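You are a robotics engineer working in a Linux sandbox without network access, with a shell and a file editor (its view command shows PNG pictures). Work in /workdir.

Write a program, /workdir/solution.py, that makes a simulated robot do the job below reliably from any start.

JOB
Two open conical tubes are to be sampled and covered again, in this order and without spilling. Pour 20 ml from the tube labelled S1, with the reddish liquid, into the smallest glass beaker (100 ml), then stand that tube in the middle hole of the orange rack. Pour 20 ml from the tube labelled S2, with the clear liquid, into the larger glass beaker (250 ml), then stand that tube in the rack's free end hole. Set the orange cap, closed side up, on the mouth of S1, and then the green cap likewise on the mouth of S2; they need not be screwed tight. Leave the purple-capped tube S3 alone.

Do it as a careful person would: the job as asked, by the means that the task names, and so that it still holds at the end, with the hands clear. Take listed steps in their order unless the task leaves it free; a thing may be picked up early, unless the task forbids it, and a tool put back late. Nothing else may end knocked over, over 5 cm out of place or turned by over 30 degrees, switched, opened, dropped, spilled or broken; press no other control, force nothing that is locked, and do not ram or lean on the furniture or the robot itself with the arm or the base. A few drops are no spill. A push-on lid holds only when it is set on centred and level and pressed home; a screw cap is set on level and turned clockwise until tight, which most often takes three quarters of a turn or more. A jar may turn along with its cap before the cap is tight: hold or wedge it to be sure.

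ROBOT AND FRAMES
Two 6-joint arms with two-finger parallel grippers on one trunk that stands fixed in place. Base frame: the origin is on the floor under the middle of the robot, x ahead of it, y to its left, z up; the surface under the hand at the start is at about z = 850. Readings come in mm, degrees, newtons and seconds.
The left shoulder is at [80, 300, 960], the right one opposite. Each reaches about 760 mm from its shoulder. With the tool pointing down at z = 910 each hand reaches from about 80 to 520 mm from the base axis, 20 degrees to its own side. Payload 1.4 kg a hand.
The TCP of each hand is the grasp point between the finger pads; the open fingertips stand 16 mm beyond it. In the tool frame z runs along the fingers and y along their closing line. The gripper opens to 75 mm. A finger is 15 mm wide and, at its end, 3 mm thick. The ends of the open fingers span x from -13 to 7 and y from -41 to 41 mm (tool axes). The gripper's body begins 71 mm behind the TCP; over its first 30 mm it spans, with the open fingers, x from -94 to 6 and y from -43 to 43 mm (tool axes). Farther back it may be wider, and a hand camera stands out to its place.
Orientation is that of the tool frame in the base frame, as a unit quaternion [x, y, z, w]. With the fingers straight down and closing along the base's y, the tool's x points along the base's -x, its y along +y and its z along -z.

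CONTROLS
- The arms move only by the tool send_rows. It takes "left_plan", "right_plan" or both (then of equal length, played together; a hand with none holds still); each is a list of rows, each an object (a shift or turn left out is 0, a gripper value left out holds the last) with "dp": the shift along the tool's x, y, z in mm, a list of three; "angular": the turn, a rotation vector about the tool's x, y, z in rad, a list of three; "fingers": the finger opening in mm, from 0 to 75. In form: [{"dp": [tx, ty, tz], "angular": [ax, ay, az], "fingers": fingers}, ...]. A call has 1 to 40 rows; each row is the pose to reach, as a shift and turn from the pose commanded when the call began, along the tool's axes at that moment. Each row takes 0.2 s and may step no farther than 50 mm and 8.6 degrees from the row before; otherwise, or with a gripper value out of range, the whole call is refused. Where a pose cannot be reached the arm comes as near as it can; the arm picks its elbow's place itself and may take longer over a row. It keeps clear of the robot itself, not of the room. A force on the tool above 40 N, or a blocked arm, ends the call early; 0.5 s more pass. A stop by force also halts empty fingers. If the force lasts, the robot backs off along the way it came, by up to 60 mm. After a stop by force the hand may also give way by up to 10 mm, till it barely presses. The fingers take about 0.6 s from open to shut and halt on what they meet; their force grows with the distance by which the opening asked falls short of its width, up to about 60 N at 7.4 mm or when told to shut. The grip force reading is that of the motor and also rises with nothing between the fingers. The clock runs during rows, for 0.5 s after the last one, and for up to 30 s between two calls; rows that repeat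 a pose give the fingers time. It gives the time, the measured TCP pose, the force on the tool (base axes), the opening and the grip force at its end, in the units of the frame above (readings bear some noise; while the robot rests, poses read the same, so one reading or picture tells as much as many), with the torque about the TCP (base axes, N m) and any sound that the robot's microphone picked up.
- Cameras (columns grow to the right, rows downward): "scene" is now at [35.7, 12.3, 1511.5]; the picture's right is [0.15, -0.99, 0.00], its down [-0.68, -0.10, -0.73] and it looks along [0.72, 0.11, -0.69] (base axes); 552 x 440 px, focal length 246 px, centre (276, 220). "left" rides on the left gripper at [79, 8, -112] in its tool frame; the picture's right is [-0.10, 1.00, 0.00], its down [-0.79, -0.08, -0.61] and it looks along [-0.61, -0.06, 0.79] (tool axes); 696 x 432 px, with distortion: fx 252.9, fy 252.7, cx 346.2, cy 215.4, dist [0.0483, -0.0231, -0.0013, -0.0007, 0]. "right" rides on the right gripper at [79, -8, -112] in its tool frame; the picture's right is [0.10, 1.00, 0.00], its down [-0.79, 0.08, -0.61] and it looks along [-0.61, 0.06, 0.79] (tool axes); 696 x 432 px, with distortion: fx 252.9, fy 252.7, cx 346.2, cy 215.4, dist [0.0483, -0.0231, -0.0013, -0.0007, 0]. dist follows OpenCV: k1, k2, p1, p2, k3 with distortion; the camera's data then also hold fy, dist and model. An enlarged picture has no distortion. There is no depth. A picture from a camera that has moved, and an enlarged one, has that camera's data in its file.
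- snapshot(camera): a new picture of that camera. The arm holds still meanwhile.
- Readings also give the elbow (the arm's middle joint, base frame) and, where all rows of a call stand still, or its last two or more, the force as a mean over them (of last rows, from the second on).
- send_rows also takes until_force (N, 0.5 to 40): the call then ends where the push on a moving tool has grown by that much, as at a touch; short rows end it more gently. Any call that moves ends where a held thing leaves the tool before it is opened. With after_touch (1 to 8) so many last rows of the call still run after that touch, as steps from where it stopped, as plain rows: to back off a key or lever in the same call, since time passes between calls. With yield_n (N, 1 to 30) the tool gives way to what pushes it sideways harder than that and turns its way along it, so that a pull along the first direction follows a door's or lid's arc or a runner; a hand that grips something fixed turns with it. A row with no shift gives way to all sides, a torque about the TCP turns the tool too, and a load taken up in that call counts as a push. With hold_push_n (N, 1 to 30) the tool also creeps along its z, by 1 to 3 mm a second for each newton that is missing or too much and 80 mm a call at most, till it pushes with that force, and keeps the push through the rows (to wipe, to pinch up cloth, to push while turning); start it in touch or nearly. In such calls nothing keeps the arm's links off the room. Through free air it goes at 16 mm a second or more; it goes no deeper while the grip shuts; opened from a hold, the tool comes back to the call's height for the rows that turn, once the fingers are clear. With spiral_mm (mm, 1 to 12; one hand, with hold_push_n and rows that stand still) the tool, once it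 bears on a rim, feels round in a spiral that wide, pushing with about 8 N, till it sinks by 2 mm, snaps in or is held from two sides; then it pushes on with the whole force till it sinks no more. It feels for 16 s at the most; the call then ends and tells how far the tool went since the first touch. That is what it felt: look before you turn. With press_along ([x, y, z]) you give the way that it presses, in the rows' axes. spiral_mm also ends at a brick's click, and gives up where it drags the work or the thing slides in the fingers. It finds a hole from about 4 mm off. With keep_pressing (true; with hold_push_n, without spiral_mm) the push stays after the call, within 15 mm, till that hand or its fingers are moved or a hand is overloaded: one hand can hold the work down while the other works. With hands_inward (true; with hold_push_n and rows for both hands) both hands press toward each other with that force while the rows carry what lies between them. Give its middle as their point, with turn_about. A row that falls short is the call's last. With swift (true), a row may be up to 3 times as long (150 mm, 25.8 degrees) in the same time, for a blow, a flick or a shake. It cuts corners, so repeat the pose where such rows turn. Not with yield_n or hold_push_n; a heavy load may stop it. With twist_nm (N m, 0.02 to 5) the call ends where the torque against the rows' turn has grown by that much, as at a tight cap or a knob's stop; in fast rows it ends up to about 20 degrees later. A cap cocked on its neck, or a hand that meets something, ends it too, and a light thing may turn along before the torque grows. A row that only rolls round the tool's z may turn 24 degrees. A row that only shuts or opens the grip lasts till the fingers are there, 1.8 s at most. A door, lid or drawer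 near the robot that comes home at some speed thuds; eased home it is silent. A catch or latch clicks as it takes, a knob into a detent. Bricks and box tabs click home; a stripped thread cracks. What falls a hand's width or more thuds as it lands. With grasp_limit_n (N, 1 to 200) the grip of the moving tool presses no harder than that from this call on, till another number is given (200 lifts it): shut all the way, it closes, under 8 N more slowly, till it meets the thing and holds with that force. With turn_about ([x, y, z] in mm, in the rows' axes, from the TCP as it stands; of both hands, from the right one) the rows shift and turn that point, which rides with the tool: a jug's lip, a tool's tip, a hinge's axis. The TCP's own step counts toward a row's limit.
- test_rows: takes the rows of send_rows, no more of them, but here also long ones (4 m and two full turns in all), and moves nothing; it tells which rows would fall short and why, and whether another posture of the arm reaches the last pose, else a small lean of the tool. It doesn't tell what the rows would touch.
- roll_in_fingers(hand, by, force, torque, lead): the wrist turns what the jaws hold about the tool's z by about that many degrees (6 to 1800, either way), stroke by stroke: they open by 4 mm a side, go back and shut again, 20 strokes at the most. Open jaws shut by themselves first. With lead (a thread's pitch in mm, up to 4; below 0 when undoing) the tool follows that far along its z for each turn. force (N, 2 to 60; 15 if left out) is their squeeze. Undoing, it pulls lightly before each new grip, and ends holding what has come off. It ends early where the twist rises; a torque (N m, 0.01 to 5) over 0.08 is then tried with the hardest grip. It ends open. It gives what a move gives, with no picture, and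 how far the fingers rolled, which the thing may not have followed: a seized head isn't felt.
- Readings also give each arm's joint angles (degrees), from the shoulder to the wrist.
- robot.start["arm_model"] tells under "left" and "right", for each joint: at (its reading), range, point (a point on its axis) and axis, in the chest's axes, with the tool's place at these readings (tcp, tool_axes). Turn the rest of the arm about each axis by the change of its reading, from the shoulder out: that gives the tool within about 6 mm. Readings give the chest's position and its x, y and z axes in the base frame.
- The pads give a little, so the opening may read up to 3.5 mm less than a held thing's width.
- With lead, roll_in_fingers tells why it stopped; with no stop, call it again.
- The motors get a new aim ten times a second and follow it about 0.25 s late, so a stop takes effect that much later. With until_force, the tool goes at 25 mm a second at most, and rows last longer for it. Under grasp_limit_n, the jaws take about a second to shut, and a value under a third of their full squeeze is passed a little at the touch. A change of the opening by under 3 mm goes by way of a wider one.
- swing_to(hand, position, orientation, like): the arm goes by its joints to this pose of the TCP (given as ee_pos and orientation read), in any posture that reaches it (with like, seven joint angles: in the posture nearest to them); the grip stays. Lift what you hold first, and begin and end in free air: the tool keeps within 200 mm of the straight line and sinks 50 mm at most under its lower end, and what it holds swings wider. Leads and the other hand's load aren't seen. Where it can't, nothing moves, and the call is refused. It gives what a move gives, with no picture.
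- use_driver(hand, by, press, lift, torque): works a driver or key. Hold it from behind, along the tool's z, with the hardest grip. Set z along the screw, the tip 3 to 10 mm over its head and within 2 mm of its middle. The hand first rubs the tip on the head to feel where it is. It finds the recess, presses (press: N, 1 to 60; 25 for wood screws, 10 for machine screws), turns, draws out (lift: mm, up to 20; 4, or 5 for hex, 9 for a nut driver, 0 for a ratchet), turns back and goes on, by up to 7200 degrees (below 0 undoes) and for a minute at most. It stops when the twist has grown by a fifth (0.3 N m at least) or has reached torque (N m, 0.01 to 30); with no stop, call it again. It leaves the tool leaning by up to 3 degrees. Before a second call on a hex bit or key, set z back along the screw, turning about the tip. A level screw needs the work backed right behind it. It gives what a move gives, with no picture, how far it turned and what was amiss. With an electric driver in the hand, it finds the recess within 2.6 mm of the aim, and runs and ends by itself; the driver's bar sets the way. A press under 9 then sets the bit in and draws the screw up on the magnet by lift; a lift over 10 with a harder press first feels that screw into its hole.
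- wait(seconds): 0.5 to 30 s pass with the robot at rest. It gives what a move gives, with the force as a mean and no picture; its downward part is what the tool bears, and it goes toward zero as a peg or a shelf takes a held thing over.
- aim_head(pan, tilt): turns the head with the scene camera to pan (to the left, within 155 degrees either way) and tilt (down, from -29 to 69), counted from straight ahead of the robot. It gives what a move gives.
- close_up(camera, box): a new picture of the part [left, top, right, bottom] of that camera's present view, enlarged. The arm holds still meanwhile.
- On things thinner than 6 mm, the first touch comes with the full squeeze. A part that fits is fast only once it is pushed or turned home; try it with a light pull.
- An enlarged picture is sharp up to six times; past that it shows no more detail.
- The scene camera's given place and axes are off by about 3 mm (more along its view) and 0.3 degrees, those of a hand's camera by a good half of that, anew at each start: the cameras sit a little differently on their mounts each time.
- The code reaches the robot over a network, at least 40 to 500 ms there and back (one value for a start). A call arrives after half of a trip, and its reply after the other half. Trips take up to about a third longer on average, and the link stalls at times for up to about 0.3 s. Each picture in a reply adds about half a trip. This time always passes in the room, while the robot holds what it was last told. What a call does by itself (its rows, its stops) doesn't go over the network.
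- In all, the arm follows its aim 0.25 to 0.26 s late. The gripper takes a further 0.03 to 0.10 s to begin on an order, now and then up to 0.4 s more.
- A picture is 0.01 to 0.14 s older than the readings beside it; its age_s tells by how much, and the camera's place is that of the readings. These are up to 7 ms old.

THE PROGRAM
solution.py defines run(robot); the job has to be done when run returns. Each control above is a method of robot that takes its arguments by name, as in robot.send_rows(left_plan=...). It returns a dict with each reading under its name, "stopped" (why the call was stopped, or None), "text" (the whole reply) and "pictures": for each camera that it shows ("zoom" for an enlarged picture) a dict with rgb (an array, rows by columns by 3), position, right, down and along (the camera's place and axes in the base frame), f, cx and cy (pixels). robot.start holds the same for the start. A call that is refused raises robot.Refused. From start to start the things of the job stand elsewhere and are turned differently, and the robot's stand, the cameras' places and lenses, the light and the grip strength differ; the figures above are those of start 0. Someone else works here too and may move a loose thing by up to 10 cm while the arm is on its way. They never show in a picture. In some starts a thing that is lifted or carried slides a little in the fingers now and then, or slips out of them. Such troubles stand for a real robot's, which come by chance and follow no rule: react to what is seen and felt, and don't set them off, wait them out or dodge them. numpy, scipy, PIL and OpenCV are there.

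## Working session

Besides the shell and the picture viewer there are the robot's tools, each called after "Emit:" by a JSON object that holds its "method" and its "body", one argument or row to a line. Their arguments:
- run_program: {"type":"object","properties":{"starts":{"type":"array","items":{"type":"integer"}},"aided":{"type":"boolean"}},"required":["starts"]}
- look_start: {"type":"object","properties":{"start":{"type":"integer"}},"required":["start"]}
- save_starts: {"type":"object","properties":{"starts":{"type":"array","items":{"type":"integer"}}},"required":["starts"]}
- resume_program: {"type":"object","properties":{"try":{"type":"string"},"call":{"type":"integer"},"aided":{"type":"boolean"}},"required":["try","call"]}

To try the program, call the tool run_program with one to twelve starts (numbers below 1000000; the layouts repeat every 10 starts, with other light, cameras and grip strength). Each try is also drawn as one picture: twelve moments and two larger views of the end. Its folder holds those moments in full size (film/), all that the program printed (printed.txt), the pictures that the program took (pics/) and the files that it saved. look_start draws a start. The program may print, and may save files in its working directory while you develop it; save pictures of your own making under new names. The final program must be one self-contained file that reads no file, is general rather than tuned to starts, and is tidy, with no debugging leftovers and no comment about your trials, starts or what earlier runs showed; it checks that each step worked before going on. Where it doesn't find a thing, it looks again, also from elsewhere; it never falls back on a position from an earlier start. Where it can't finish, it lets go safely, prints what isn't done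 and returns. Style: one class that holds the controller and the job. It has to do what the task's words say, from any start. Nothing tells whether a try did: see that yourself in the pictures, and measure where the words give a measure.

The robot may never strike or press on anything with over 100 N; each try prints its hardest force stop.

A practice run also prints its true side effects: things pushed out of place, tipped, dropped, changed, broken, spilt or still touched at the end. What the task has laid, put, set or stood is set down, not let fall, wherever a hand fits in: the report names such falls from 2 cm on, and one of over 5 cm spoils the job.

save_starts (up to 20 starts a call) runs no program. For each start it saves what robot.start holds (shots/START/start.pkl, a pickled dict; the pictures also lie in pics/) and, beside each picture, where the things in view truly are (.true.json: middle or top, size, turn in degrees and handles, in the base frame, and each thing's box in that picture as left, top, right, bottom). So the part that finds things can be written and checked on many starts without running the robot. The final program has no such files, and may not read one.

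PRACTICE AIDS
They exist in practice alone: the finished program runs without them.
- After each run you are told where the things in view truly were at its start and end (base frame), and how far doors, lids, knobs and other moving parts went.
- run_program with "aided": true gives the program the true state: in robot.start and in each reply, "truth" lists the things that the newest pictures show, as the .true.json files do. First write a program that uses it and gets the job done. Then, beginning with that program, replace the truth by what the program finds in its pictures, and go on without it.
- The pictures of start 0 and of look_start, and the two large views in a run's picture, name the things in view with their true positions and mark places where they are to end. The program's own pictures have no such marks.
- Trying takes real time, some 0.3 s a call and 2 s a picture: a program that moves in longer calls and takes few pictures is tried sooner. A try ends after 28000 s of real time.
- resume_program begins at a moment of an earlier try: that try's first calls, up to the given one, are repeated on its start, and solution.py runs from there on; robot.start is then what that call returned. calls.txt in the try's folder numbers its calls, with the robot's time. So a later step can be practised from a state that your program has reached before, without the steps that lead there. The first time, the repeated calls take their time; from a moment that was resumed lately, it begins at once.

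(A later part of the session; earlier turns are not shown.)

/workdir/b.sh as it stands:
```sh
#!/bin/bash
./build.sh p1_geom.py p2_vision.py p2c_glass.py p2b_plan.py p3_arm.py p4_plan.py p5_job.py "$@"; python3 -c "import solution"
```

Emit:
{"method": "run_program", "body": {
  "starts": [120,121,122,123,124,125,126,127]
}}

```text
start 120: the program ran to its end; ended at 1150 s after 673 calls; force stops 0; side effects: none; picture: runs/045_start120/film.png
truly, at the start (base frame, mm): sample tube middle [608.0, -211.0, 906.0], turned -131.0 degrees; beaker middle [658.0, -113.0, 886.0], turned 34.0 degrees; tube rack hole 3 top [430.0, -50.0, 854.0], turned -90.0 degrees; sample tube middle [548.0, 138.0, 906.0], turned -178.0 degrees; beaker middle [541.0, 11.0, 898.0], turned -131.0 degrees; tube rack hole 1 top [430.0, 34.0, 854.0], turned -90.0 degrees; tube cap middle [460.0, 130.0, 856.0], turned -90.0 degrees; tube cap middle [480.0, 200.0, 856.0], turned -90.0 degrees; sample tube middle [430.0, -134.0, 910.0], turned -90.0 degrees; tube cap middle [430.0, -134.0, 964.0], turned -90.0 degrees; tube rack middle [430.0, -50.0, 877.0], turned -90.0 degrees; tip drawer middle [575.0, 450.0, 716.0], slid to 0.0 (shut 0.0, open 380.0); sponge middle [750.0, -290.0, 866.0]; lab cleaner bottle trigger middle [743.0, -395.0, 1030.0], turned to -0.0 degrees (shut 0.0, open 20.0); pipette stand middle [740.0, 450.0, 959.0], turned -90.0 degrees; hand pipette middle [740.0, 450.0, 985.0], turned -90.0 degrees
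truly, at the end (base frame, mm): sample tube middle [436.0, -47.0, 910.0], turned -114.0 degrees; beaker middle [658.0, -113.0, 886.0], turned 35.0 degrees; tube rack hole 3 top [436.0, -49.0, 854.0], turned -90.0 degrees; sample tube middle [435.0, 35.0, 910.0], turned -180.0 degrees; beaker middle [541.0, 11.0, 898.0], turned -131.0 degrees; tube rack hole 1 top [437.0, 35.0, 854.0], turned -90.0 degrees; tube cap middle [436.0, -47.0, 968.0], turned -62.0 degrees; tube cap middle [435.0, 35.0, 968.0], turned -112.0 degrees; tube cap middle [434.0, -133.0, 964.0], turned -91.0 degrees; sample tube middle [434.0, -133.0, 910.0], turned -91.0 degrees; tube rack middle [436.0, -49.0, 877.0], turned -90.0 degrees; lab cleaner bottle trigger middle [743.0, -395.0, 1030.0], turned to -0.0 degrees (shut 0.0, open 20.0); pipette plunger middle [740.0, 450.0, 1096.0], slid to -0.0 (shut 0.0, open 14.0); hand pipette middle [740.0, 450.0, 985.0], turned -90.0 degrees; tip drawer middle [575.0, 450.0, 716.0], slid to 0.0 (shut 0.0, open 380.0); pipette stand middle [740.0, 450.0, 959.0], turned -90.0 degrees
truly, parts that move: tip drawer slides from 0 (shut) to 380 (open) mm: 0 at the start, 0 to 0 on the way, 0 at the end; lab cleaner bottle trigger turns from 0 (shut) to 20 (open) degrees: -0 at the start, -0 to -0 on the way, -0 at the end; dial turns from 0 (shut) to 355 (open) degrees: 0 at the start, 0 to 0 on the way, 0 at the end; pipette plunger slides from 0 (shut) to 14 (open) mm: -0 at the start, -0 to -0 on the way, -0 at the end; heater dial turns from 0 (shut) to 140 (open) degrees: 0 at the start, 0 to 0 on the way, 0 at the end; vortex speed dial turns from 0 (shut) to 120 (open) degrees: 0 at the start, 0 to 0 on the way, 0 at the end; heater switch turns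 from 0 (shut) to 24 (open) degrees: -0 at the start, -0 to -0 on the way, -0 at the end; vortex switch turns from 0 (shut) to 24 (open) degrees: -0 at the start, -0 to -0 on the way, -0 at the end
Once more, since the tube slides in the fingers.
Once more, since the tube slides in the fingers.
19.2 ml of S1 are in the small beaker.
Once more, since S1 has leaned in its hole.
19.6 ml of S2 are in the large beaker.
Once more, since the tube slides in the fingers.
Both tubes are sampled, in the rack and covered.

start 121: the program ran to its end; ended at 667 s after 400 calls; force stops 0; side effects: none; picture: runs/045_start121/film.png
truly, at the start (base frame, mm): sample tube middle [504.0, -146.0, 906.0], turned -13.0 degrees; beaker middle [588.0, -86.0, 886.0], turned -41.0 degrees; tube rack hole 3 top [430.0, 0.0, 854.0], turned -90.0 degrees; sample tube middle [623.0, 158.0, 906.0], turned 54.0 degrees; beaker middle [555.0, 37.0, 898.0], turned 23.0 degrees; tube rack hole 1 top [430.0, 84.0, 854.0], turned -90.0 degrees; tube cap middle [460.0, 180.0, 856.0], turned -90.0 degrees; tube cap middle [480.0, 250.0, 856.0], turned -90.0 degrees; sample tube middle [430.0, -84.0, 910.0], turned -90.0 degrees; tube cap middle [430.0, -84.0, 964.0], turned -90.0 degrees; tube rack middle [430.0, 0.0, 877.0], turned -90.0 degrees; tip drawer middle [575.0, 500.0, 716.0], slid to 0.0 (shut 0.0, open 380.0); sponge middle [750.0, -240.0, 866.0]; lab cleaner bottle trigger middle [743.0, -345.0, 1030.0], turned to -0.0 degrees (shut 0.0, open 20.0); lab cleaner bottle middle [770.0, -360.0, 962.0], turned -30.0 degrees; pipette stand middle [740.0, 500.0, 959.0], turned -90.0 degrees
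truly, at the end (base frame, mm): sample tube middle [437.0, 2.0, 910.0], turned -73.0 degrees; beaker middle [588.0, -86.0, 886.0], turned -41.0 degrees; tube rack hole 3 top [437.0, 0.0, 854.0], turned -91.0 degrees; sample tube middle [439.0, 83.0, 910.0], turned 45.0 degrees; beaker middle [555.0, 37.0, 898.0], turned 23.0 degrees; tube rack hole 1 top [439.0, 84.0, 854.0], turned -91.0 degrees; tube cap middle [437.0, 2.0, 968.0], turned -58.0 degrees; tube cap middle [439.0, 83.0, 968.0], turned -113.0 degrees; tube cap middle [434.0, -84.0, 964.0], turned -91.0 degrees; sample tube middle [434.0, -84.0, 910.0], turned -91.0 degrees; lab cleaner bottle trigger middle [743.0, -345.0, 1030.0], turned to -0.0 degrees (shut 0.0, open 20.0); tube rack middle [437.0, 0.0, 877.0], turned -91.0 degrees; pipette plunger middle [740.0, 500.0, 1096.0], slid to -0.0 (shut 0.0, open 14.0); hand pipette middle [740.0, 500.0, 985.0], turned -90.0 degrees; tip drawer middle [575.0, 500.0, 716.0], slid to 0.0 (shut 0.0, open 380.0); lab cleaner bottle middle [770.0, -360.0, 962.0], turned -30.0 degrees
truly, parts that move: tip drawer slides from 0 (shut) to 380 (open) mm: 0 at the start, 0 to 0 on the way, 0 at the end; lab cleaner bottle trigger turns from 0 (shut) to 20 (open) degrees: -0 at the start, -0 to -0 on the way, -0 at the end; dial turns from 0 (shut) to 355 (open) degrees: 0 at the start, 0 to 0 on the way, 0 at the end; pipette plunger slides from 0 (shut) to 14 (open) mm: -0 at the start, -0 to -0 on the way, -0 at the end; vortex switch turns from 0 (shut) to 24 (open) degrees: -0 at the start, -0 to -0 on the way, -0 at the end; vortex speed dial turns from 0 (shut) to 120 (open) degrees: 0 at the start, 0 to 0 on the way, 0 at the end; heater switch turns from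 0 (shut) to 24 (open) degrees: -0 at the start, -0 to -0 on the way, -0 at the end; tube drawer slides from 0 (shut) to 380 (open) mm: 0 at the start, 0 to 0 on the way, 0 at the end
20.3 ml of S1 are in the small beaker.
19.7 ml of S2 are in the large beaker.
Both tubes are sampled, in the rack and covered.

start 122: the program ran to its end; ended at 631 s after 405 calls; force stops 0; side effects: none; picture: runs/045_start122/film.png
truly, at the start (base frame, mm): sample tube middle [599.0, -274.0, 906.0], turned -150.0 degrees; beaker middle [618.0, -115.0, 886.0], turned 157.0 degrees; sample tube middle [463.0, 99.0, 906.0], turned 27.0 degrees; beaker middle [489.0, 10.0, 898.0], turned -69.0 degrees; tube rack hole 1 top [380.0, 34.0, 854.0], turned -90.0 degrees; tube cap middle [410.0, 130.0, 856.0], turned -90.0 degrees; tube cap middle [430.0, 200.0, 856.0], turned -90.0 degrees; sample tube middle [380.0, -134.0, 910.0], turned -90.0 degrees; tube cap middle [380.0, -134.0, 964.0], turned -90.0 degrees; tube rack middle [380.0, -50.0, 877.0], turned -90.0 degrees; tip drawer middle [525.0, 450.0, 716.0], slid to 0.0 (shut 0.0, open 380.0); sponge middle [700.0, -290.0, 866.0]; pipette stand middle [690.0, 450.0, 959.0], turned -90.0 degrees; lab cleaner bottle trigger middle [693.0, -395.0, 1030.0], turned to -0.0 degrees (shut 0.0, open 20.0); hand pipette middle [690.0, 450.0, 985.0], turned -90.0 degrees; dial middle [730.0, -180.0, 898.0], turned to 0.0 degrees (shut 0.0, open 355.0)
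truly, at the end (base frame, mm): sample tube middle [385.0, -53.0, 910.0], turned -133.0 degrees; beaker middle [618.0, -115.0, 886.0], turned 157.0 degrees; tube rack hole 3 top [386.0, -54.0, 854.0], turned -92.0 degrees; sample tube middle [388.0, 29.0, 910.0], turned 7.0 degrees; beaker middle [505.0, -51.0, 898.0], turned -76.0 degrees; tube rack hole 1 top [389.0, 30.0, 854.0], turned -92.0 degrees; tube cap middle [385.0, -53.0, 968.0], turned -68.0 degrees; tube cap middle [388.0, 29.0, 968.0], turned -114.0 degrees; tube cap middle [383.0, -138.0, 964.0], turned -92.0 degrees; sample tube middle [383.0, -138.0, 910.0], turned -92.0 degrees; tube rack middle [386.0, -54.0, 877.0], turned -92.0 degrees; lab cleaner bottle trigger middle [693.0, -395.0, 1030.0], turned to -0.0 degrees (shut 0.0, open 20.0); pipette plunger middle [690.0, 450.0, 1096.0], slid to -0.0 (shut 0.0, open 14.0); hand pipette middle [690.0, 450.0, 985.0], turned -90.0 degrees; pipette stand middle [690.0, 450.0, 959.0], turned -90.0 degrees; tip drawer middle [525.0, 450.0, 716.0], slid to 0.0 (shut 0.0, open 380.0)
truly, parts that move: tip drawer slides from 0 (shut) to 380 (open) mm: 0 at the start, 0 to 0 on the way, 0 at the end; lab cleaner bottle trigger turns from 0 (shut) to 20 (open) degrees: -0 at the start, -0 to -0 on the way, -0 at the end; dial turns from 0 (shut) to 355 (open) degrees: 0 at the start, 0 to 0 on the way, 0 at the end; pipette plunger slides from 0 (shut) to 14 (open) mm: -0 at the start, -0 to -0 on the way, -0 at the end; balance switch turns from 0 (shut) to 24 (open) degrees: -0 at the start, -0 to -0 on the way, -0 at the end; heater dial turns from 0 (shut) to 140 (open) degrees: 0 at the start, 0 to 0 on the way, 0 at the end; vortex speed dial turns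 from 0 (shut) to 120 (open) degrees: 0 at the start, 0 to 0 on the way, 0 at the end; heater switch turns from 0 (shut) to 24 (open) degrees: -0 at the start, -0 to -0 on the way, -0 at the end
19.6 ml of S1 are in the small beaker.
20.7 ml of S2 are in the large beaker.
Both tubes are sampled, in the rack and covered.

start 123: the program ran to its end; ended at 646 s after 409 calls; force stops 0; side effects: none; picture: runs/045_start123/film.png
truly, at the start (base frame, mm): sample tube middle [509.0, -277.0, 906.0], turned 148.0 degrees; beaker middle [666.0, -135.0, 886.0], turned 155.0 degrees; tube rack hole 3 top [430.0, -50.0, 854.0], turned -90.0 degrees; sample tube middle [594.0, 124.0, 906.0], turned 96.0 degrees; beaker middle [563.0, 28.0, 898.0], turned 140.0 degrees; tube rack hole 1 top [430.0, 34.0, 854.0], turned -90.0 degrees; tube cap middle [460.0, 130.0, 856.0], turned -90.0 degrees; tube cap middle [480.0, 200.0, 856.0], turned -90.0 degrees; sample tube middle [430.0, -134.0, 910.0], turned -90.0 degrees; tube cap middle [430.0, -134.0, 964.0], turned -90.0 degrees; tube rack middle [430.0, -50.0, 877.0], turned -90.0 degrees; tip drawer middle [575.0, 450.0, 716.0], slid to 0.0 (shut 0.0, open 380.0); pipette stand middle [740.0, 450.0, 959.0], turned -90.0 degrees; hand pipette middle [740.0, 450.0, 985.0], turned -90.0 degrees; tube drawer middle [571.0, 450.0, 539.0], slid to 0.0 (shut 0.0, open 380.0); pipette plunger middle [740.0, 450.0, 1096.0], slid to -0.0 (shut 0.0, open 14.0)
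truly, at the end (base frame, mm): sample tube middle [434.0, -49.0, 910.0], turned 163.0 degrees; beaker middle [666.0, -135.0, 886.0], turned 155.0 degrees; tube rack hole 3 top [434.0, -50.0, 854.0], turned -92.0 degrees; sample tube middle [436.0, 35.0, 910.0], turned 116.0 degrees; beaker middle [563.0, 28.0, 898.0], turned 140.0 degrees; tube rack hole 1 top [436.0, 34.0, 854.0], turned -92.0 degrees; tube cap middle [434.0, -49.0, 968.0], turned -67.0 degrees; tube cap middle [436.0, 35.0, 968.0], turned -110.0 degrees; tube cap middle [431.0, -135.0, 964.0], turned -92.0 degrees; sample tube middle [431.0, -135.0, 910.0], turned -92.0 degrees; tube rack middle [434.0, -50.0, 877.0], turned -92.0 degrees; lab cleaner bottle trigger middle [743.0, -395.0, 1030.0], turned to -0.0 degrees (shut 0.0, open 20.0); pipette plunger middle [740.0, 450.0, 1096.0], slid to -0.0 (shut 0.0, open 14.0); hand pipette middle [740.0, 450.0, 985.0], turned -90.0 degrees; tip drawer middle [575.0, 450.0, 716.0], slid to 0.0 (shut 0.0, open 380.0); pipette stand middle [740.0, 450.0, 959.0], turned -90.0 degrees
truly, parts that move: tip drawer slides from 0 (shut) to 380 (open) mm: 0 at the start, 0 to 0 on the way, 0 at the end; tube drawer slides from 0 (shut) to 380 (open) mm: 0 at the start, 0 to 0 on the way, 0 at the end; pipette plunger slides from 0 (shut) to 14 (open) mm: -0 at the start, -0 to -0 on the way, -0 at the end; lab cleaner bottle trigger turns from 0 (shut) to 20 (open) degrees: -0 at the start, -0 to -0 on the way, -0 at the end; dial turns from 0 (shut) to 355 (open) degrees: 0 at the start, 0 to 0 on the way, 0 at the end; heater switch turns from 0 (shut) to 24 (open) degrees: -0 at the start, -0 to -0 on the way, -0 at the end; heater dial turns from 0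 (shut) to 140 (open) degrees: 0 at the start, 0 to 0 on the way, 0 at the end; vortex speed dial turns from 0 (shut) to 120 (open) degrees: 0 at the start, 0 to 0 on the way, 0 at the end
20.3 ml of S1 are in the small beaker.
18.8 ml of S2 are in the large beaker.
Both tubes are sampled, in the rack and covered.

start 124: the program ran to its end; ended at 585 s after 380 calls; force stops 0; side effects: none; picture: runs/045_start124/film.png
truly, at the start (base frame, mm): sample tube middle [563.0, -251.0, 906.0], turned -30.0 degrees; beaker middle [461.0, -235.0, 886.0], turned 64.0 degrees; tube rack hole 3 top [380.0, -50.0, 854.0], turned -90.0 degrees; sample tube middle [496.0, 83.0, 906.0], turned -119.0 degrees; beaker middle [542.0, -28.0, 898.0], turned -7.0 degrees; tube rack hole 1 top [380.0, 34.0, 854.0], turned -90.0 degrees; tube cap middle [410.0, 130.0, 856.0], turned -90.0 degrees; tube cap middle [430.0, 200.0, 856.0], turned -90.0 degrees; sample tube middle [380.0, -134.0, 910.0], turned -90.0 degrees; tube cap middle [380.0, -134.0, 964.0], turned -90.0 degrees; tube rack middle [380.0, -50.0, 877.0], turned -90.0 degrees; tip drawer middle [525.0, 450.0, 716.0], slid to 0.0 (shut 0.0, open 380.0); pipette stand middle [690.0, 450.0, 959.0], turned -90.0 degrees; hand pipette middle [690.0, 450.0, 985.0], turned -90.0 degrees; sponge middle [700.0, -290.0, 866.0]; tube drawer middle [521.0, 450.0, 539.0], slid to 0.0 (shut 0.0, open 380.0)
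truly, at the end (base frame, mm): sample tube middle [385.0, -52.0, 910.0], turned -24.0 degrees; beaker middle [461.0, -235.0, 886.0], turned 64.0 degrees; tube rack hole 3 top [386.0, -54.0, 854.0], turned -91.0 degrees; sample tube middle [386.0, 30.0, 910.0], turned -132.0 degrees; beaker middle [542.0, -28.0, 898.0], turned -7.0 degrees; tube rack hole 1 top [387.0, 30.0, 854.0], turned -91.0 degrees; tube cap middle [385.0, -52.0, 968.0], turned -70.0 degrees; tube cap middle [386.0, 30.0, 968.0], turned -114.0 degrees; tube cap middle [384.0, -138.0, 964.0], turned -91.0 degrees; sample tube middle [384.0, -138.0, 910.0], turned -91.0 degrees; tube rack middle [386.0, -54.0, 877.0], turned -91.0 degrees; lab cleaner bottle trigger middle [693.0, -395.0, 1030.0], turned to -0.0 degrees (shut 0.0, open 20.0); pipette plunger middle [690.0, 450.0, 1096.0], slid to -0.0 (shut 0.0, open 14.0); hand pipette middle [690.0, 450.0, 985.0], turned -90.0 degrees; pipette stand middle [690.0, 450.0, 959.0], turned -90.0 degrees; tip drawer middle [525.0, 450.0, 716.0], slid to 0.0 (shut 0.0, open 380.0)
truly, parts that move: tip drawer slides from 0 (shut) to 380 (open) mm: 0 at the start, 0 to 0 on the way, 0 at the end; tube drawer slides from 0 (shut) to 380 (open) mm: 0 at the start, 0 to 0 on the way, 0 at the end; lab cleaner bottle trigger turns from 0 (shut) to 20 (open) degrees: -0 at the start, -0 to -0 on the way, -0 at the end; dial turns from 0 (shut) to 355 (open) degrees: 0 at the start, 0 to 0 on the way, 0 at the end; pipette plunger slides from 0 (shut) to 14 (open) mm: -0 at the start, -0 to -0 on the way, -0 at the end; heater switch turns from 0 (shut) to 24 (open) degrees: -0 at the start, -0 to -0 on the way, -0 at the end
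19.1 ml of S1 are in the small beaker.
20.3 ml of S2 are in the large beaker.
Both tubes are sampled, in the rack and covered.

start 125: the program ran to its end; ended at 639 s after 384 calls; force stops 0; side effects: none; picture: runs/045_start125/film.png
truly, at the start (base frame, mm): sample tube middle [488.0, -225.0, 906.0], turned 49.0 degrees; beaker middle [651.0, -93.0, 886.0], turned 39.0 degrees; tube rack hole 3 top [430.0, 50.0, 854.0], turned -90.0 degrees; sample tube middle [642.0, 151.0, 906.0], turned -173.0 degrees; beaker middle [546.0, 86.0, 898.0], turned 39.0 degrees; tube rack hole 1 top [430.0, 134.0, 854.0], turned -90.0 degrees; tube cap middle [460.0, 230.0, 856.0], turned -90.0 degrees; tube cap middle [480.0, 300.0, 856.0], turned -90.0 degrees; tube rack middle [430.0, 50.0, 877.0], turned -90.0 degrees; sample tube middle [430.0, -34.0, 910.0], turned -90.0 degrees; tube cap middle [430.0, -34.0, 964.0], turned -90.0 degrees; tip drawer middle [575.0, 550.0, 716.0], slid to 0.0 (shut 0.0, open 380.0); pipette stand middle [740.0, 550.0, 959.0], turned -90.0 degrees; hand pipette middle [740.0, 550.0, 985.0], turned -90.0 degrees
truly, at the end (base frame, mm): sample tube middle [434.0, 49.0, 910.0], turned 54.0 degrees; beaker middle [651.0, -93.0, 886.0], turned 39.0 degrees; tube rack hole 3 top [435.0, 48.0, 854.0], turned -91.0 degrees; sample tube middle [436.0, 131.0, 910.0], turned -147.0 degrees; beaker middle [546.0, 86.0, 898.0], turned 39.0 degrees; tube rack hole 1 top [436.0, 132.0, 854.0], turned -91.0 degrees; tube cap middle [434.0, 49.0, 968.0], turned -56.0 degrees; tube cap middle [436.0, 131.0, 968.0], turned -114.0 degrees; tube cap middle [433.0, -36.0, 964.0], turned -91.0 degrees; sample tube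 middle [433.0, -36.0, 910.0], turned -91.0 degrees; tube rack middle [435.0, 48.0, 877.0], turned -91.0 degrees; lab cleaner bottle trigger middle [743.0, -295.0, 1030.0], turned to -0.0 degrees (shut 0.0, open 20.0); pipette plunger middle [740.0, 550.0, 1096.0], slid to -0.0 (shut 0.0, open 14.0); lab cleaner bottle middle [770.0, -310.0, 962.0], turned -30.0 degrees; hand pipette middle [740.0, 550.0, 985.0], turned -90.0 degrees
truly, parts that move: tip drawer slides from 0 (shut) to 380 (open) mm: 0 at the start, 0 to 0 on the way, 0 at the end; lab cleaner bottle trigger turns from 0 (shut) to 20 (open) degrees: -0 at the start, -0 to -0 on the way, -0 at the end; pipette plunger slides from 0 (shut) to 14 (open) mm: -0 at the start, -0 to -0 on the way, -0 at the end; dial turns from 0 (shut) to 355 (open) degrees: 0 at the start, 0 to 0 on the way, 0 at the end; heater dial turns from 0 (shut) to 140 (open) degrees: 0 at the start, 0 to 0 on the way, 0 at the end; vortex switch turns from 0 (shut) to 24 (open) degrees: -0 at the start, -0 to -0 on the way, -0 at the end; vortex speed dial turns from 0 (shut) to 120 (open) degrees: 0 at the start, 0 to 0 on the way, 0 at the end; heater switch turns from 0 (shut) to 24 (open) degrees: -0 at the start, -0 to -0 on the way, -0 at the end
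19.2 ml of S1 are in the small beaker.
19.1 ml of S2 are in the large beaker.
Both tubes are sampled, in the rack and covered.

start 126: the program ran to its end; ended at 1358 s after 679 calls; force stops 0; side effects: none; picture: runs/045_start126/film.png
truly, at the start (base frame, mm): sample tube middle [483.0, -123.0, 906.0], turned -26.0 degrees; beaker middle [631.0, -116.0, 886.0], turned -65.0 degrees; tube rack hole 3 top [430.0, 50.0, 854.0], turned -90.0 degrees; sample tube middle [530.0, 113.0, 906.0], turned 170.0 degrees; beaker middle [658.0, 185.0, 898.0], turned 34.0 degrees; tube rack hole 1 top [430.0, 134.0, 854.0], turned -90.0 degrees; tube cap middle [460.0, 230.0, 856.0], turned -90.0 degrees; tube cap middle [480.0, 300.0, 856.0], turned -90.0 degrees; tube rack middle [430.0, 50.0, 877.0], turned -90.0 degrees; sample tube middle [430.0, -34.0, 910.0], turned -90.0 degrees; tube cap middle [430.0, -34.0, 964.0], turned -90.0 degrees; tip drawer middle [575.0, 550.0, 716.0], slid to 0.0 (shut 0.0, open 380.0); sponge middle [750.0, -190.0, 866.0]; lab cleaner bottle trigger middle [743.0, -295.0, 1030.0], turned to -0.0 degrees (shut 0.0, open 20.0); lab cleaner bottle middle [770.0, -310.0, 962.0], turned -30.0 degrees; pipette stand middle [740.0, 550.0, 959.0], turned -90.0 degrees
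truly, at the end (base frame, mm): sample tube middle [434.0, 58.0, 910.0], turned -21.0 degrees; beaker middle [631.0, -116.0, 886.0], turned -65.0 degrees; tube rack hole 3 top [435.0, 56.0, 854.0], turned -92.0 degrees; sample tube middle [436.0, 140.0, 910.0], turned 154.0 degrees; beaker middle [658.0, 185.0, 898.0], turned 34.0 degrees; tube rack hole 1 top [437.0, 140.0, 854.0], turned -92.0 degrees; tube cap middle [434.0, 58.0, 968.0], turned -56.0 degrees; tube cap middle [436.0, 140.0, 968.0], turned -104.0 degrees; tube cap middle [433.0, -28.0, 964.0], turned -94.0 degrees; tube rack middle [435.0, 56.0, 877.0], turned -92.0 degrees; sample tube middle [433.0, -28.0, 910.0], turned -94.0 degrees; lab cleaner bottle trigger middle [743.0, -295.0, 1030.0], turned to -0.0 degrees (shut 0.0, open 20.0); pipette plunger middle [740.0, 550.0, 1096.0], slid to -0.0 (shut 0.0, open 14.0); hand pipette middle [740.0, 550.0, 985.0], turned -90.0 degrees
truly, parts that move: tip drawer slides from 0 (shut) to 380 (open) mm: 0 at the start, 0 to 0 on the way, 0 at the end; lab cleaner bottle trigger turns from 0 (shut) to 20 (open) degrees: -0 at the start, -0 to -0 on the way, -0 at the end; dial turns from 0 (shut) to 355 (open) degrees: 0 at the start, 0 to 0 on the way, 0 at the end; pipette plunger slides from 0 (shut) to 14 (open) mm: -0 at the start, -0 to -0 on the way, -0 at the end; heater switch turns from 0 (shut) to 24 (open) degrees: -0 at the start, -0 to -0 on the way, -0 at the end; vortex switch turns from 0 (shut) to 24 (open) degrees: -0 at the start, -0 to -0 on the way, -0 at the end; vortex speed dial turns from 0 (shut) to 120 (open) degrees: 0 at the start, 0 to 0 on the way, 0 at the end; tube drawer slides from 0 (shut) to 380 (open) mm: 0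 at the start, 0 to 0 on the way, 0 at the end
19.4 ml of S1 are in the small beaker.
Once more, since the tube slides in the fingers.
Once more, since the tube slides in the fingers.
20.4 ml of S2 are in the large beaker.
Once more, since S2 has leaned in its hole.
Both tubes are sampled, in the rack and covered.

start 127: the program ran to its end; ended at 1298 s after 688 calls; force stops 0; side effects: none; picture: runs/045_start127/film.png
truly, at the start (base frame, mm): sample tube middle [531.0, -212.0, 906.0], turned 173.0 degrees; beaker middle [589.0, -108.0, 886.0], turned -177.0 degrees; tube rack hole 3 top [430.0, 0.0, 854.0], turned -90.0 degrees; sample tube middle [541.0, 204.0, 906.0], turned -24.0 degrees; beaker middle [651.0, 91.0, 898.0], turned -77.0 degrees; tube rack hole 1 top [430.0, 84.0, 854.0], turned -90.0 degrees; tube cap middle [460.0, 180.0, 856.0], turned -90.0 degrees; tube cap middle [480.0, 250.0, 856.0], turned -90.0 degrees; sample tube middle [430.0, -84.0, 910.0], turned -90.0 degrees; tube cap middle [430.0, -84.0, 964.0], turned -90.0 degrees; tube rack middle [430.0, 0.0, 877.0], turned -90.0 degrees; tip drawer middle [575.0, 500.0, 716.0], slid to 0.0 (shut 0.0, open 380.0); sponge middle [750.0, -240.0, 866.0]; lab cleaner bottle trigger middle [743.0, -345.0, 1030.0], turned to -0.0 degrees (shut 0.0, open 20.0); lab cleaner bottle middle [770.0, -360.0, 962.0], turned -30.0 degrees; pipette stand middle [740.0, 500.0, 959.0], turned -90.0 degrees
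truly, at the end (base frame, mm): sample tube middle [436.0, 0.0, 910.0], turned -163.0 degrees; beaker middle [589.0, -108.0, 886.0], turned -177.0 degrees; tube rack hole 3 top [435.0, -2.0, 854.0], turned -91.0 degrees; sample tube middle [436.0, 81.0, 910.0], turned -33.0 degrees; beaker middle [651.0, 91.0, 898.0], turned -77.0 degrees; tube rack hole 1 top [436.0, 82.0, 854.0], turned -91.0 degrees; tube cap middle [436.0, 0.0, 968.0], turned -60.0 degrees; tube cap middle [436.0, 81.0, 968.0], turned -112.0 degrees; tube cap middle [434.0, -86.0, 964.0], turned -91.0 degrees; sample tube middle [434.0, -86.0, 910.0], turned -91.0 degrees; lab cleaner bottle trigger middle [743.0, -345.0, 1030.0], turned to -0.0 degrees (shut 0.0, open 20.0); tube rack middle [435.0, -2.0, 877.0], turned -91.0 degrees; pipette plunger middle [740.0, 500.0, 1096.0], slid to -0.0 (shut 0.0, open 14.0); hand pipette middle [740.0, 500.0, 985.0], turned -90.0 degrees; tip drawer middle [575.0, 500.0, 716.0], slid to 0.0 (shut 0.0, open 380.0); lab cleaner bottle middle [770.0, -360.0, 962.0], turned -30.0 degrees
truly, parts that move: tip drawer slides from 0 (shut) to 380 (open) mm: 0 at the start, 0 to 0 on the way, 0 at the end; lab cleaner bottle trigger turns from 0 (shut) to 20 (open) degrees: -0 at the start, -0 to -0 on the way, -0 at the end; dial turns from 0 (shut) to 355 (open) degrees: 0 at the start, 0 to 0 on the way, 0 at the end; pipette plunger slides from 0 (shut) to 14 (open) mm: -0 at the start, -0 to -0 on the way, -0 at the end; heater dial turns from 0 (shut) to 140 (open) degrees: 0 at the start, 0 to 0 on the way, 0 at the end; heater switch turns from 0 (shut) to 24 (open) degrees: -0 at the start, -0 to -0 on the way, -0 at the end; vortex speed dial turns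 from 0 (shut) to 120 (open) degrees: 0 at the start, 0 to 0 on the way, 0 at the end; vortex switch turns from 0 (shut) to 24 (open) degrees: -0 at the start, -0 to -0 on the way, -0 at the end
18.8 ml of S1 are in the small beaker.
Once more, since the tube slides in the fingers.
Once more, since the tube slides in the fingers.
20.1 ml of S2 are in the large beaker.
Both tubes are sampled, in the rack and covered.
```

```bash
cd /workdir; ./b.sh; rm -f log.txt; cp solution.py old/solution_045.py; cp -r dev old/dev_045; cut -c1-170 runs/045_start120/log.txt | grep -v "spot\|pick plan\|pour plan" | head -130
```

```text
37 calib left 6 [ 0.3 -1.   0.8  2.9 -1.4 -3.9  4.8 -5.3 -2.3  1.6  0.  -3.7 -0.4 -0.1 -0.1]
63 calib right 6 [-0.6 -0.6  0.1  1.6 -0.9 -1.7 -2.9 -0.4 -1.3  3.3 -1.7 -3.8 -0.3  0.1  0.1]
95 57 take right S1 True 26.3 59.9
104 59 HOLD 0.80 [  6.2   0.8 -13.9  -9.3] swing 0.76
104 LEVEL [40, 48] 67.0 0.40 67.7 66.8
136 SAID Once more, since the tube slides in the fingers.
166 102 take right S1 True 26.3 60.1
176 104 HOLD 0.81 [-1.4  0.2  0.   0. ] swing 0.80
176 LEVEL [104, 106] 0.0 -0.18 0.0 66.8
193 119 SLID 2.25 0.70 -0.02
208 122 HOLD 0.72 [ 5.3  0.7  3.7 -3.8] swing 0.79
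224 137 SLID 5.5 0.75 -0.01
239 140 HOLD 0.77 [-1.5  0.5 10.4  0.4] swing 0.79
256 155 SLID 2.25 0.74 0.00
270 158 HOLD 0.77 [-1.5  0.6 11.7  1.5] swing 0.80
281 167 SLID 3.5 0.73 -0.08
296 170 HOLD 0.68 [-1.   0.8 18.2  1.9] swing 0.76
328 SAID Once more, since the tube slides in the fingers.
358 213 take right S1 True 26.4 59.6
368 215 HOLD 0.81 [-1.6  0.1 -0.   0.2] swing 0.79
368 LEVEL [215, 217] 0.0 -0.18 0.0 66.8
385 230 SLID 2.25 0.68 -0.03
399 233 HOLD 0.81 [-3.   0.4  1.7  1.2] swing 0.79
410 242 SLID 0.0 0.75 0.75
422 POUR 81.4 portion 14.0 reached 81.5
436 248 HOLD 0.80 [-3.1  0.3  1.9  0.9] swing 0.78
436 LEVEL [248, 250] 42.1 0.32 42.0 42.2
447 257 SLID 4.25 0.70 -0.04
462 260 HOLD 0.79 [-2.8  0.5  5.   1.8] swing 0.78
480 275 SLID 0.0 0.68 0.68
488 POUR 83.2 portion 4.5 reached 83.2
501 279 HOLD 0.79 [-4.2  0.4  6.9  2.1] swing 0.79
501 LEVEL [279, 281] 33.8 0.53 33.9 33.8
514 288 SLID 0.0 0.68 0.68
521 POUR 83.8 portion 1.3 reached 83.8
534 292 HOLD 0.79 [-4.7  0.4  7.1  1.9] swing 0.80
534 LEVEL [292, 294] 31.9 0.44 32.0 31.8
534 SAID 19.2 ml of S1 are in the small beaker.
547   305 S1 0.58 d [-0.6  0.3 -0.7  0.7  2.1] lean 10.8 miss [-1.3 -0.4 24.4]
556   314 S1 0.59 d [ 0.9  0.5  0.2  0.3 -2.7] lean 5.6 miss [-0.9  0.   7. ]
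562   322 S1 0.57 d [-0.2 -0.2  0.4 -0.3  0.2] lean 6.0 miss [-1.7 -1.2  6.7]
576 LOWER True 4.9 [0.2, 0.0, 1.7]
595 337 find_rack (162, 0.76) [-0.2  2.1  0.  -0.   0.   0.1]
610 341 RACKED 0.94 lean 7.2 [-6.9 -2.2]
633 SAID Once more, since S1 has leaned in its hole.
653 363 RACKED 0.93 lean 2.3 [-2.   1.1]
679 384 take left S2 True 27.5 59.0
688 386 HOLD 0.76 [ 2.  -0.3  1.2 -3.6] swing 0.76
688 LEVEL [372, 375] 75.4 0.61 75.4 75.4
705 401 SLID 0.25 0.20 0.20
717 POUR 79.4 portion 14.0 reached 78.9
730 407 HOLD 0.74 [ 1.6 -0.9  1.5 -4.6] swing 0.78
730 LEVEL [407, 409] 55.1 0.40 55.2 55.0
741 416 SLID 0.0 0.84 0.84
752 POUR 80.9 portion 6.2 reached 80.9
764 422 HOLD 0.72 [ 1.5 -0.7  2.5 -5.1] swing 0.80
764 LEVEL [422, 424] 43.2 0.50 42.9 44.1
776 431 SLID 2.5 0.74 0.05
790 434 HOLD 0.74 [ 5.8 -0.6  7.  -8.5] swing 0.75
808 449 SLID 0.0 0.82 0.82
816 POUR 81.6 portion 1.7 reached 81.6
829 453 HOLD 0.77 [  5.4  -0.5   7.9 -10.6] swing 0.82
829 LEVEL [453, 455] 39.6 0.70 40.0 39.5
829 SAID 19.6 ml of S2 are in the large beaker.
856 SAID Once more, since the tube slides in the fingers.
886 494 take left S2 True 26.4 60.0
896   503 S2 0.68 d [ 1.1 -0.5 -0.5 -0.2 -0.6] lean 7.8 miss [-3.1  0.  26.5]
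901   509 S2 0.70 d [ 0.4 -0.5  2.6 -0.2 -2.7] lean 5.7 miss [0.  0.4 7.1]
914   523 S2 0.70 d [ 0.2 -0.1 -0.1 -0.  -0.2] lean 5.7 miss [-0.6  0.5  6.6]
919   529 S2 0.68 d [-0.2  0.   0.2  0.   0.2] lean 6.2 miss [-1.9  1.6  5.9]
932 LOWER True 0.1 [0.0, -1.1, 2.5]
967 548 RACKED 0.92 lean 1.5 [-1.1  0.9]
995 570 take left orange cap True 34.4 16.4
1002   575 orange 0.59 d [-0.2 -0.5  2.7  0.3  1. ] lean 8.6 top 0.93 [-0.6  2. ] miss [-3.6 -1.5 31.3]
1008   581 orange 0.66 d [ 0.3 -0.1  0.  -0.8 -0.5] lean 10.7 top 0.89 [-0.7  1.7] miss [-1.9  1.9  6.7]
1016   588 orange 0.66 d [-0.4  0.  -0.   1.2  2.1] lean 2.2 top 0.82 [-1.7  1.5] miss [-0.6 -0.  -3. ]
1016 CAP True
1036 599 find_rack (140, 0.66) [ 3.5 -0.5  0.  -0.   0.   0.5]
1051 603 RACKED 0.85 lean 2.6 [-1.7  2. ]
1051 603 cover l orange cap 0.83 d [-3.4  2.2  0.7 -0.1 -0.3]
1078 626 take left green cap True 34.1 13.2
1086   631 green  0.55 d [-2.2 -0.4  0.8  0.1  0.9] lean 8.6 top 0.89 [-2.   0.2] miss [-5.3  4.  29.6]
1092   638 green  0.54 d [-0.2 -0.   0.1 -0.  -0.1] lean 10.1 top 0.85 [-1.8  0.2] miss [-1.7  1.5  5.9]
1101   645 green  0.53 d [-0.5 -0.   0.1  0.5  2.5] lean 1.9 top 0.82 [-2.6  0.4] miss [-0.  -0.4 -2.8]
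1101 CAP True
1119 656 find_rack (136, 0.64) [ 1.3 -0.9  0.  -0.   0.  -0.7]
1134 660 RACKED 0.89 lean 2.3 [-1.4  1.9]
1134 660 cover l green cap 0.64 d [-3.5  1.2  0.5  0.1  0.3]
1150 669 RACKED 0.87 lean 2.5 [-2.3  1. ]
1150 669 cover l orange cap 0.82 d [-2.9  2.3  0.6  0.1 -0.4]
1150 SAID Both tubes are sampled, in the rack and covered.
1150 calls 673 peak MB 304
```

```bash
cd /workdir; grep -h "RACKED\|LOWER" runs/045_start12*/log.txt | cut -c1-110; grep -h SLID runs/045_start12[1-5]/log.txt | awk '{printf "%s/%s/%s ", $4,$5,$6}'; grep -h calls runs/045_start12*/log.txt
```

```text
576 LOWER True 4.9 [0.2, 0.0, 1.7]
610 341 RACKED 0.94 lean 7.2 [-6.9 -2.2]
653 363 RACKED 0.93 lean 2.3 [-2.   1.1]
932 LOWER True 0.1 [0.0, -1.1, 2.5]
967 548 RACKED 0.92 lean 1.5 [-1.1  0.9]
1051 603 RACKED 0.85 lean 2.6 [-1.7  2. ]
1134 660 RACKED 0.89 lean 2.3 [-1.4  1.9]
1150 669 RACKED 0.87 lean 2.5 [-2.3  1. ]
241 LOWER True 1.8 [0.6, 1.1, 2.7]
275 150 RACKED 0.92 lean 1.7 [-1.5  0.7]
448 LOWER True 0.6 [-0.5, -0.4, 2.0]
482 266 RACKED 0.91 lean 2.3 [-2.2 -0.7]
563 322 RACKED 0.81 lean 3.8 [-2.9  2.4]
651 387 RACKED 0.86 lean 0.4 [-0.3 -0.2]
666 396 RACKED 0.85 lean 2.7 [-2.7  0. ]
197 LOWER True 1.6 [-1.2, 1.1, 3.1]
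231 131 RACKED 0.95 lean 1.1 [-0.8  0.7]
408 LOWER True 0.2 [-0.3, 0.1, 2.9]
441 255 RACKED 0.93 lean 1.3 [-1.1 -0.7]
528 323 RACKED 0.89 lean 2.7 [-2.3  1.3]
616 392 RACKED 0.91 lean 2.9 [-2.9  0.1]
631 401 RACKED 0.90 lean 2.1 [-1.9  0.8]
231 LOWER True 1.1 [0.7, -0.3, 2.1]
263 151 RACKED 0.92 lean 2.4 [-2.2  1. ]
428 LOWER True -0.3 [-0.2, -0.4, 1.9]
461 266 RACKED 0.92 lean 0.7 [-0.7 -0.3]
545 328 RACKED 0.84 lean 2.0 [-1.3  1.5]
631 396 RACKED 0.88 lean 1.1 [-0.8  0.8]
646 405 RACKED 0.82 lean 2.2 [-1.9  1.2]
187 LOWER True 0.9 [0.0, -0.5, 2.2]
219 131 RACKED 0.94 lean 2.0 [-1.8 -0.7]
384 LOWER True 0.2 [-1.7, 1.0, 2.0]
416 249 RACKED 0.93 lean 1.0 [-0.9  0.3]
496 310 RACKED 0.89 lean 2.0 [-1.9  0.7]
570 367 RACKED 0.90 lean 0.9 [-0.9  0.1]
585 376 RACKED 0.87 lean 2.7 [-2.7  0.5]
224 LOWER True 1.2 [0.8, 0.3, 2.3]
258 147 RACKED 0.93 lean 1.5 [-1.5  0.3]
429 LOWER True 0.7 [-0.4, 0.0, 2.3]
462 258 RACKED 0.91 lean 0.9 [-0.9  0.4]
544 316 RACKED 0.87 lean 2.7 [-2.6  0.8]
624 371 RACKED 0.89 lean 2.1 [-0.9  1.9]
638 380 RACKED 0.87 lean 2.7 [-2.5 -1. ]
267 LOWER True 3.3 [1.2, -1.0, 1.4]
306 145 RACKED 0.96 lean 2.6 [-2.1 -1.4]
1047 LOWER True 8.3 [-0.4, -0.1, 2.0]
1086 527 RACKED 0.94 lean 9.8 [-9.6  1.8]
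1139 551 RACKED 0.94 lean 0.6 [-0.6 -0.1]
1235 606 RACKED 0.90 lean 1.9 [-1.3  1.4]
1339 666 RACKED 0.93 lean 1.5 [-1.5  0.4]
1357 675 RACKED 0.89 lean 2.3 [-1.6  1.7]
300 LOWER True 1.6 [0.5, -1.0, 2.9]
338 166 RACKED 0.94 lean 1.4 [-1.3  0.4]
1056 LOWER True 2.1 [0.2, 0.8, 2.6]
1092 558 RACKED 0.90 lean 2.2 [-2.1  0.4]
1188 616 RACKED 0.86 lean 1.0 [-0.9 -0.3]
1281 675 RACKED 0.88 lean 3.2 [-2.7 -1.6]
1298 684 RACKED 0.85 lean 2.1 [-1.8  1.1]
0.0/0.77/0.77 0.0/0.72/0.72 0.0/0.74/0.74 0.0/0.32/0.32 0.0/0.13/0.13 0.5/0.22/0.19 0.0/0.70/0.70 0.0/0.73/0.73 0.0/0.39/0.39 0.0/0.29/0.29 0.0/0.34/0.34 0.0/0.62/0.62 0.0/0.58/0.58 0.0/0.59/0.59 0.0/0.79/0.79 0.0/0.75/0.75 0.0/0.73/0.73 0.0/0.65/0.65 0.0/0.66/0.66 0.0/0.88/0.88 0.0/0.84/0.84 0.0/0.83/0.83 10.5/0.09/0.08 0.0/0.21/0.21 0.0/0.85/0.85 0.0/0.86/0.86 0.0/0.86/0.86 1150 calls 673 peak MB 304
666 calls 400 peak MB 292
631 calls 405 peak MB 297
646 calls 409 peak MB 289
585 calls 380 peak MB 292
638 calls 384 peak MB 297
1357 calls 679 peak MB 290
1298 calls 688 peak MB 292
```

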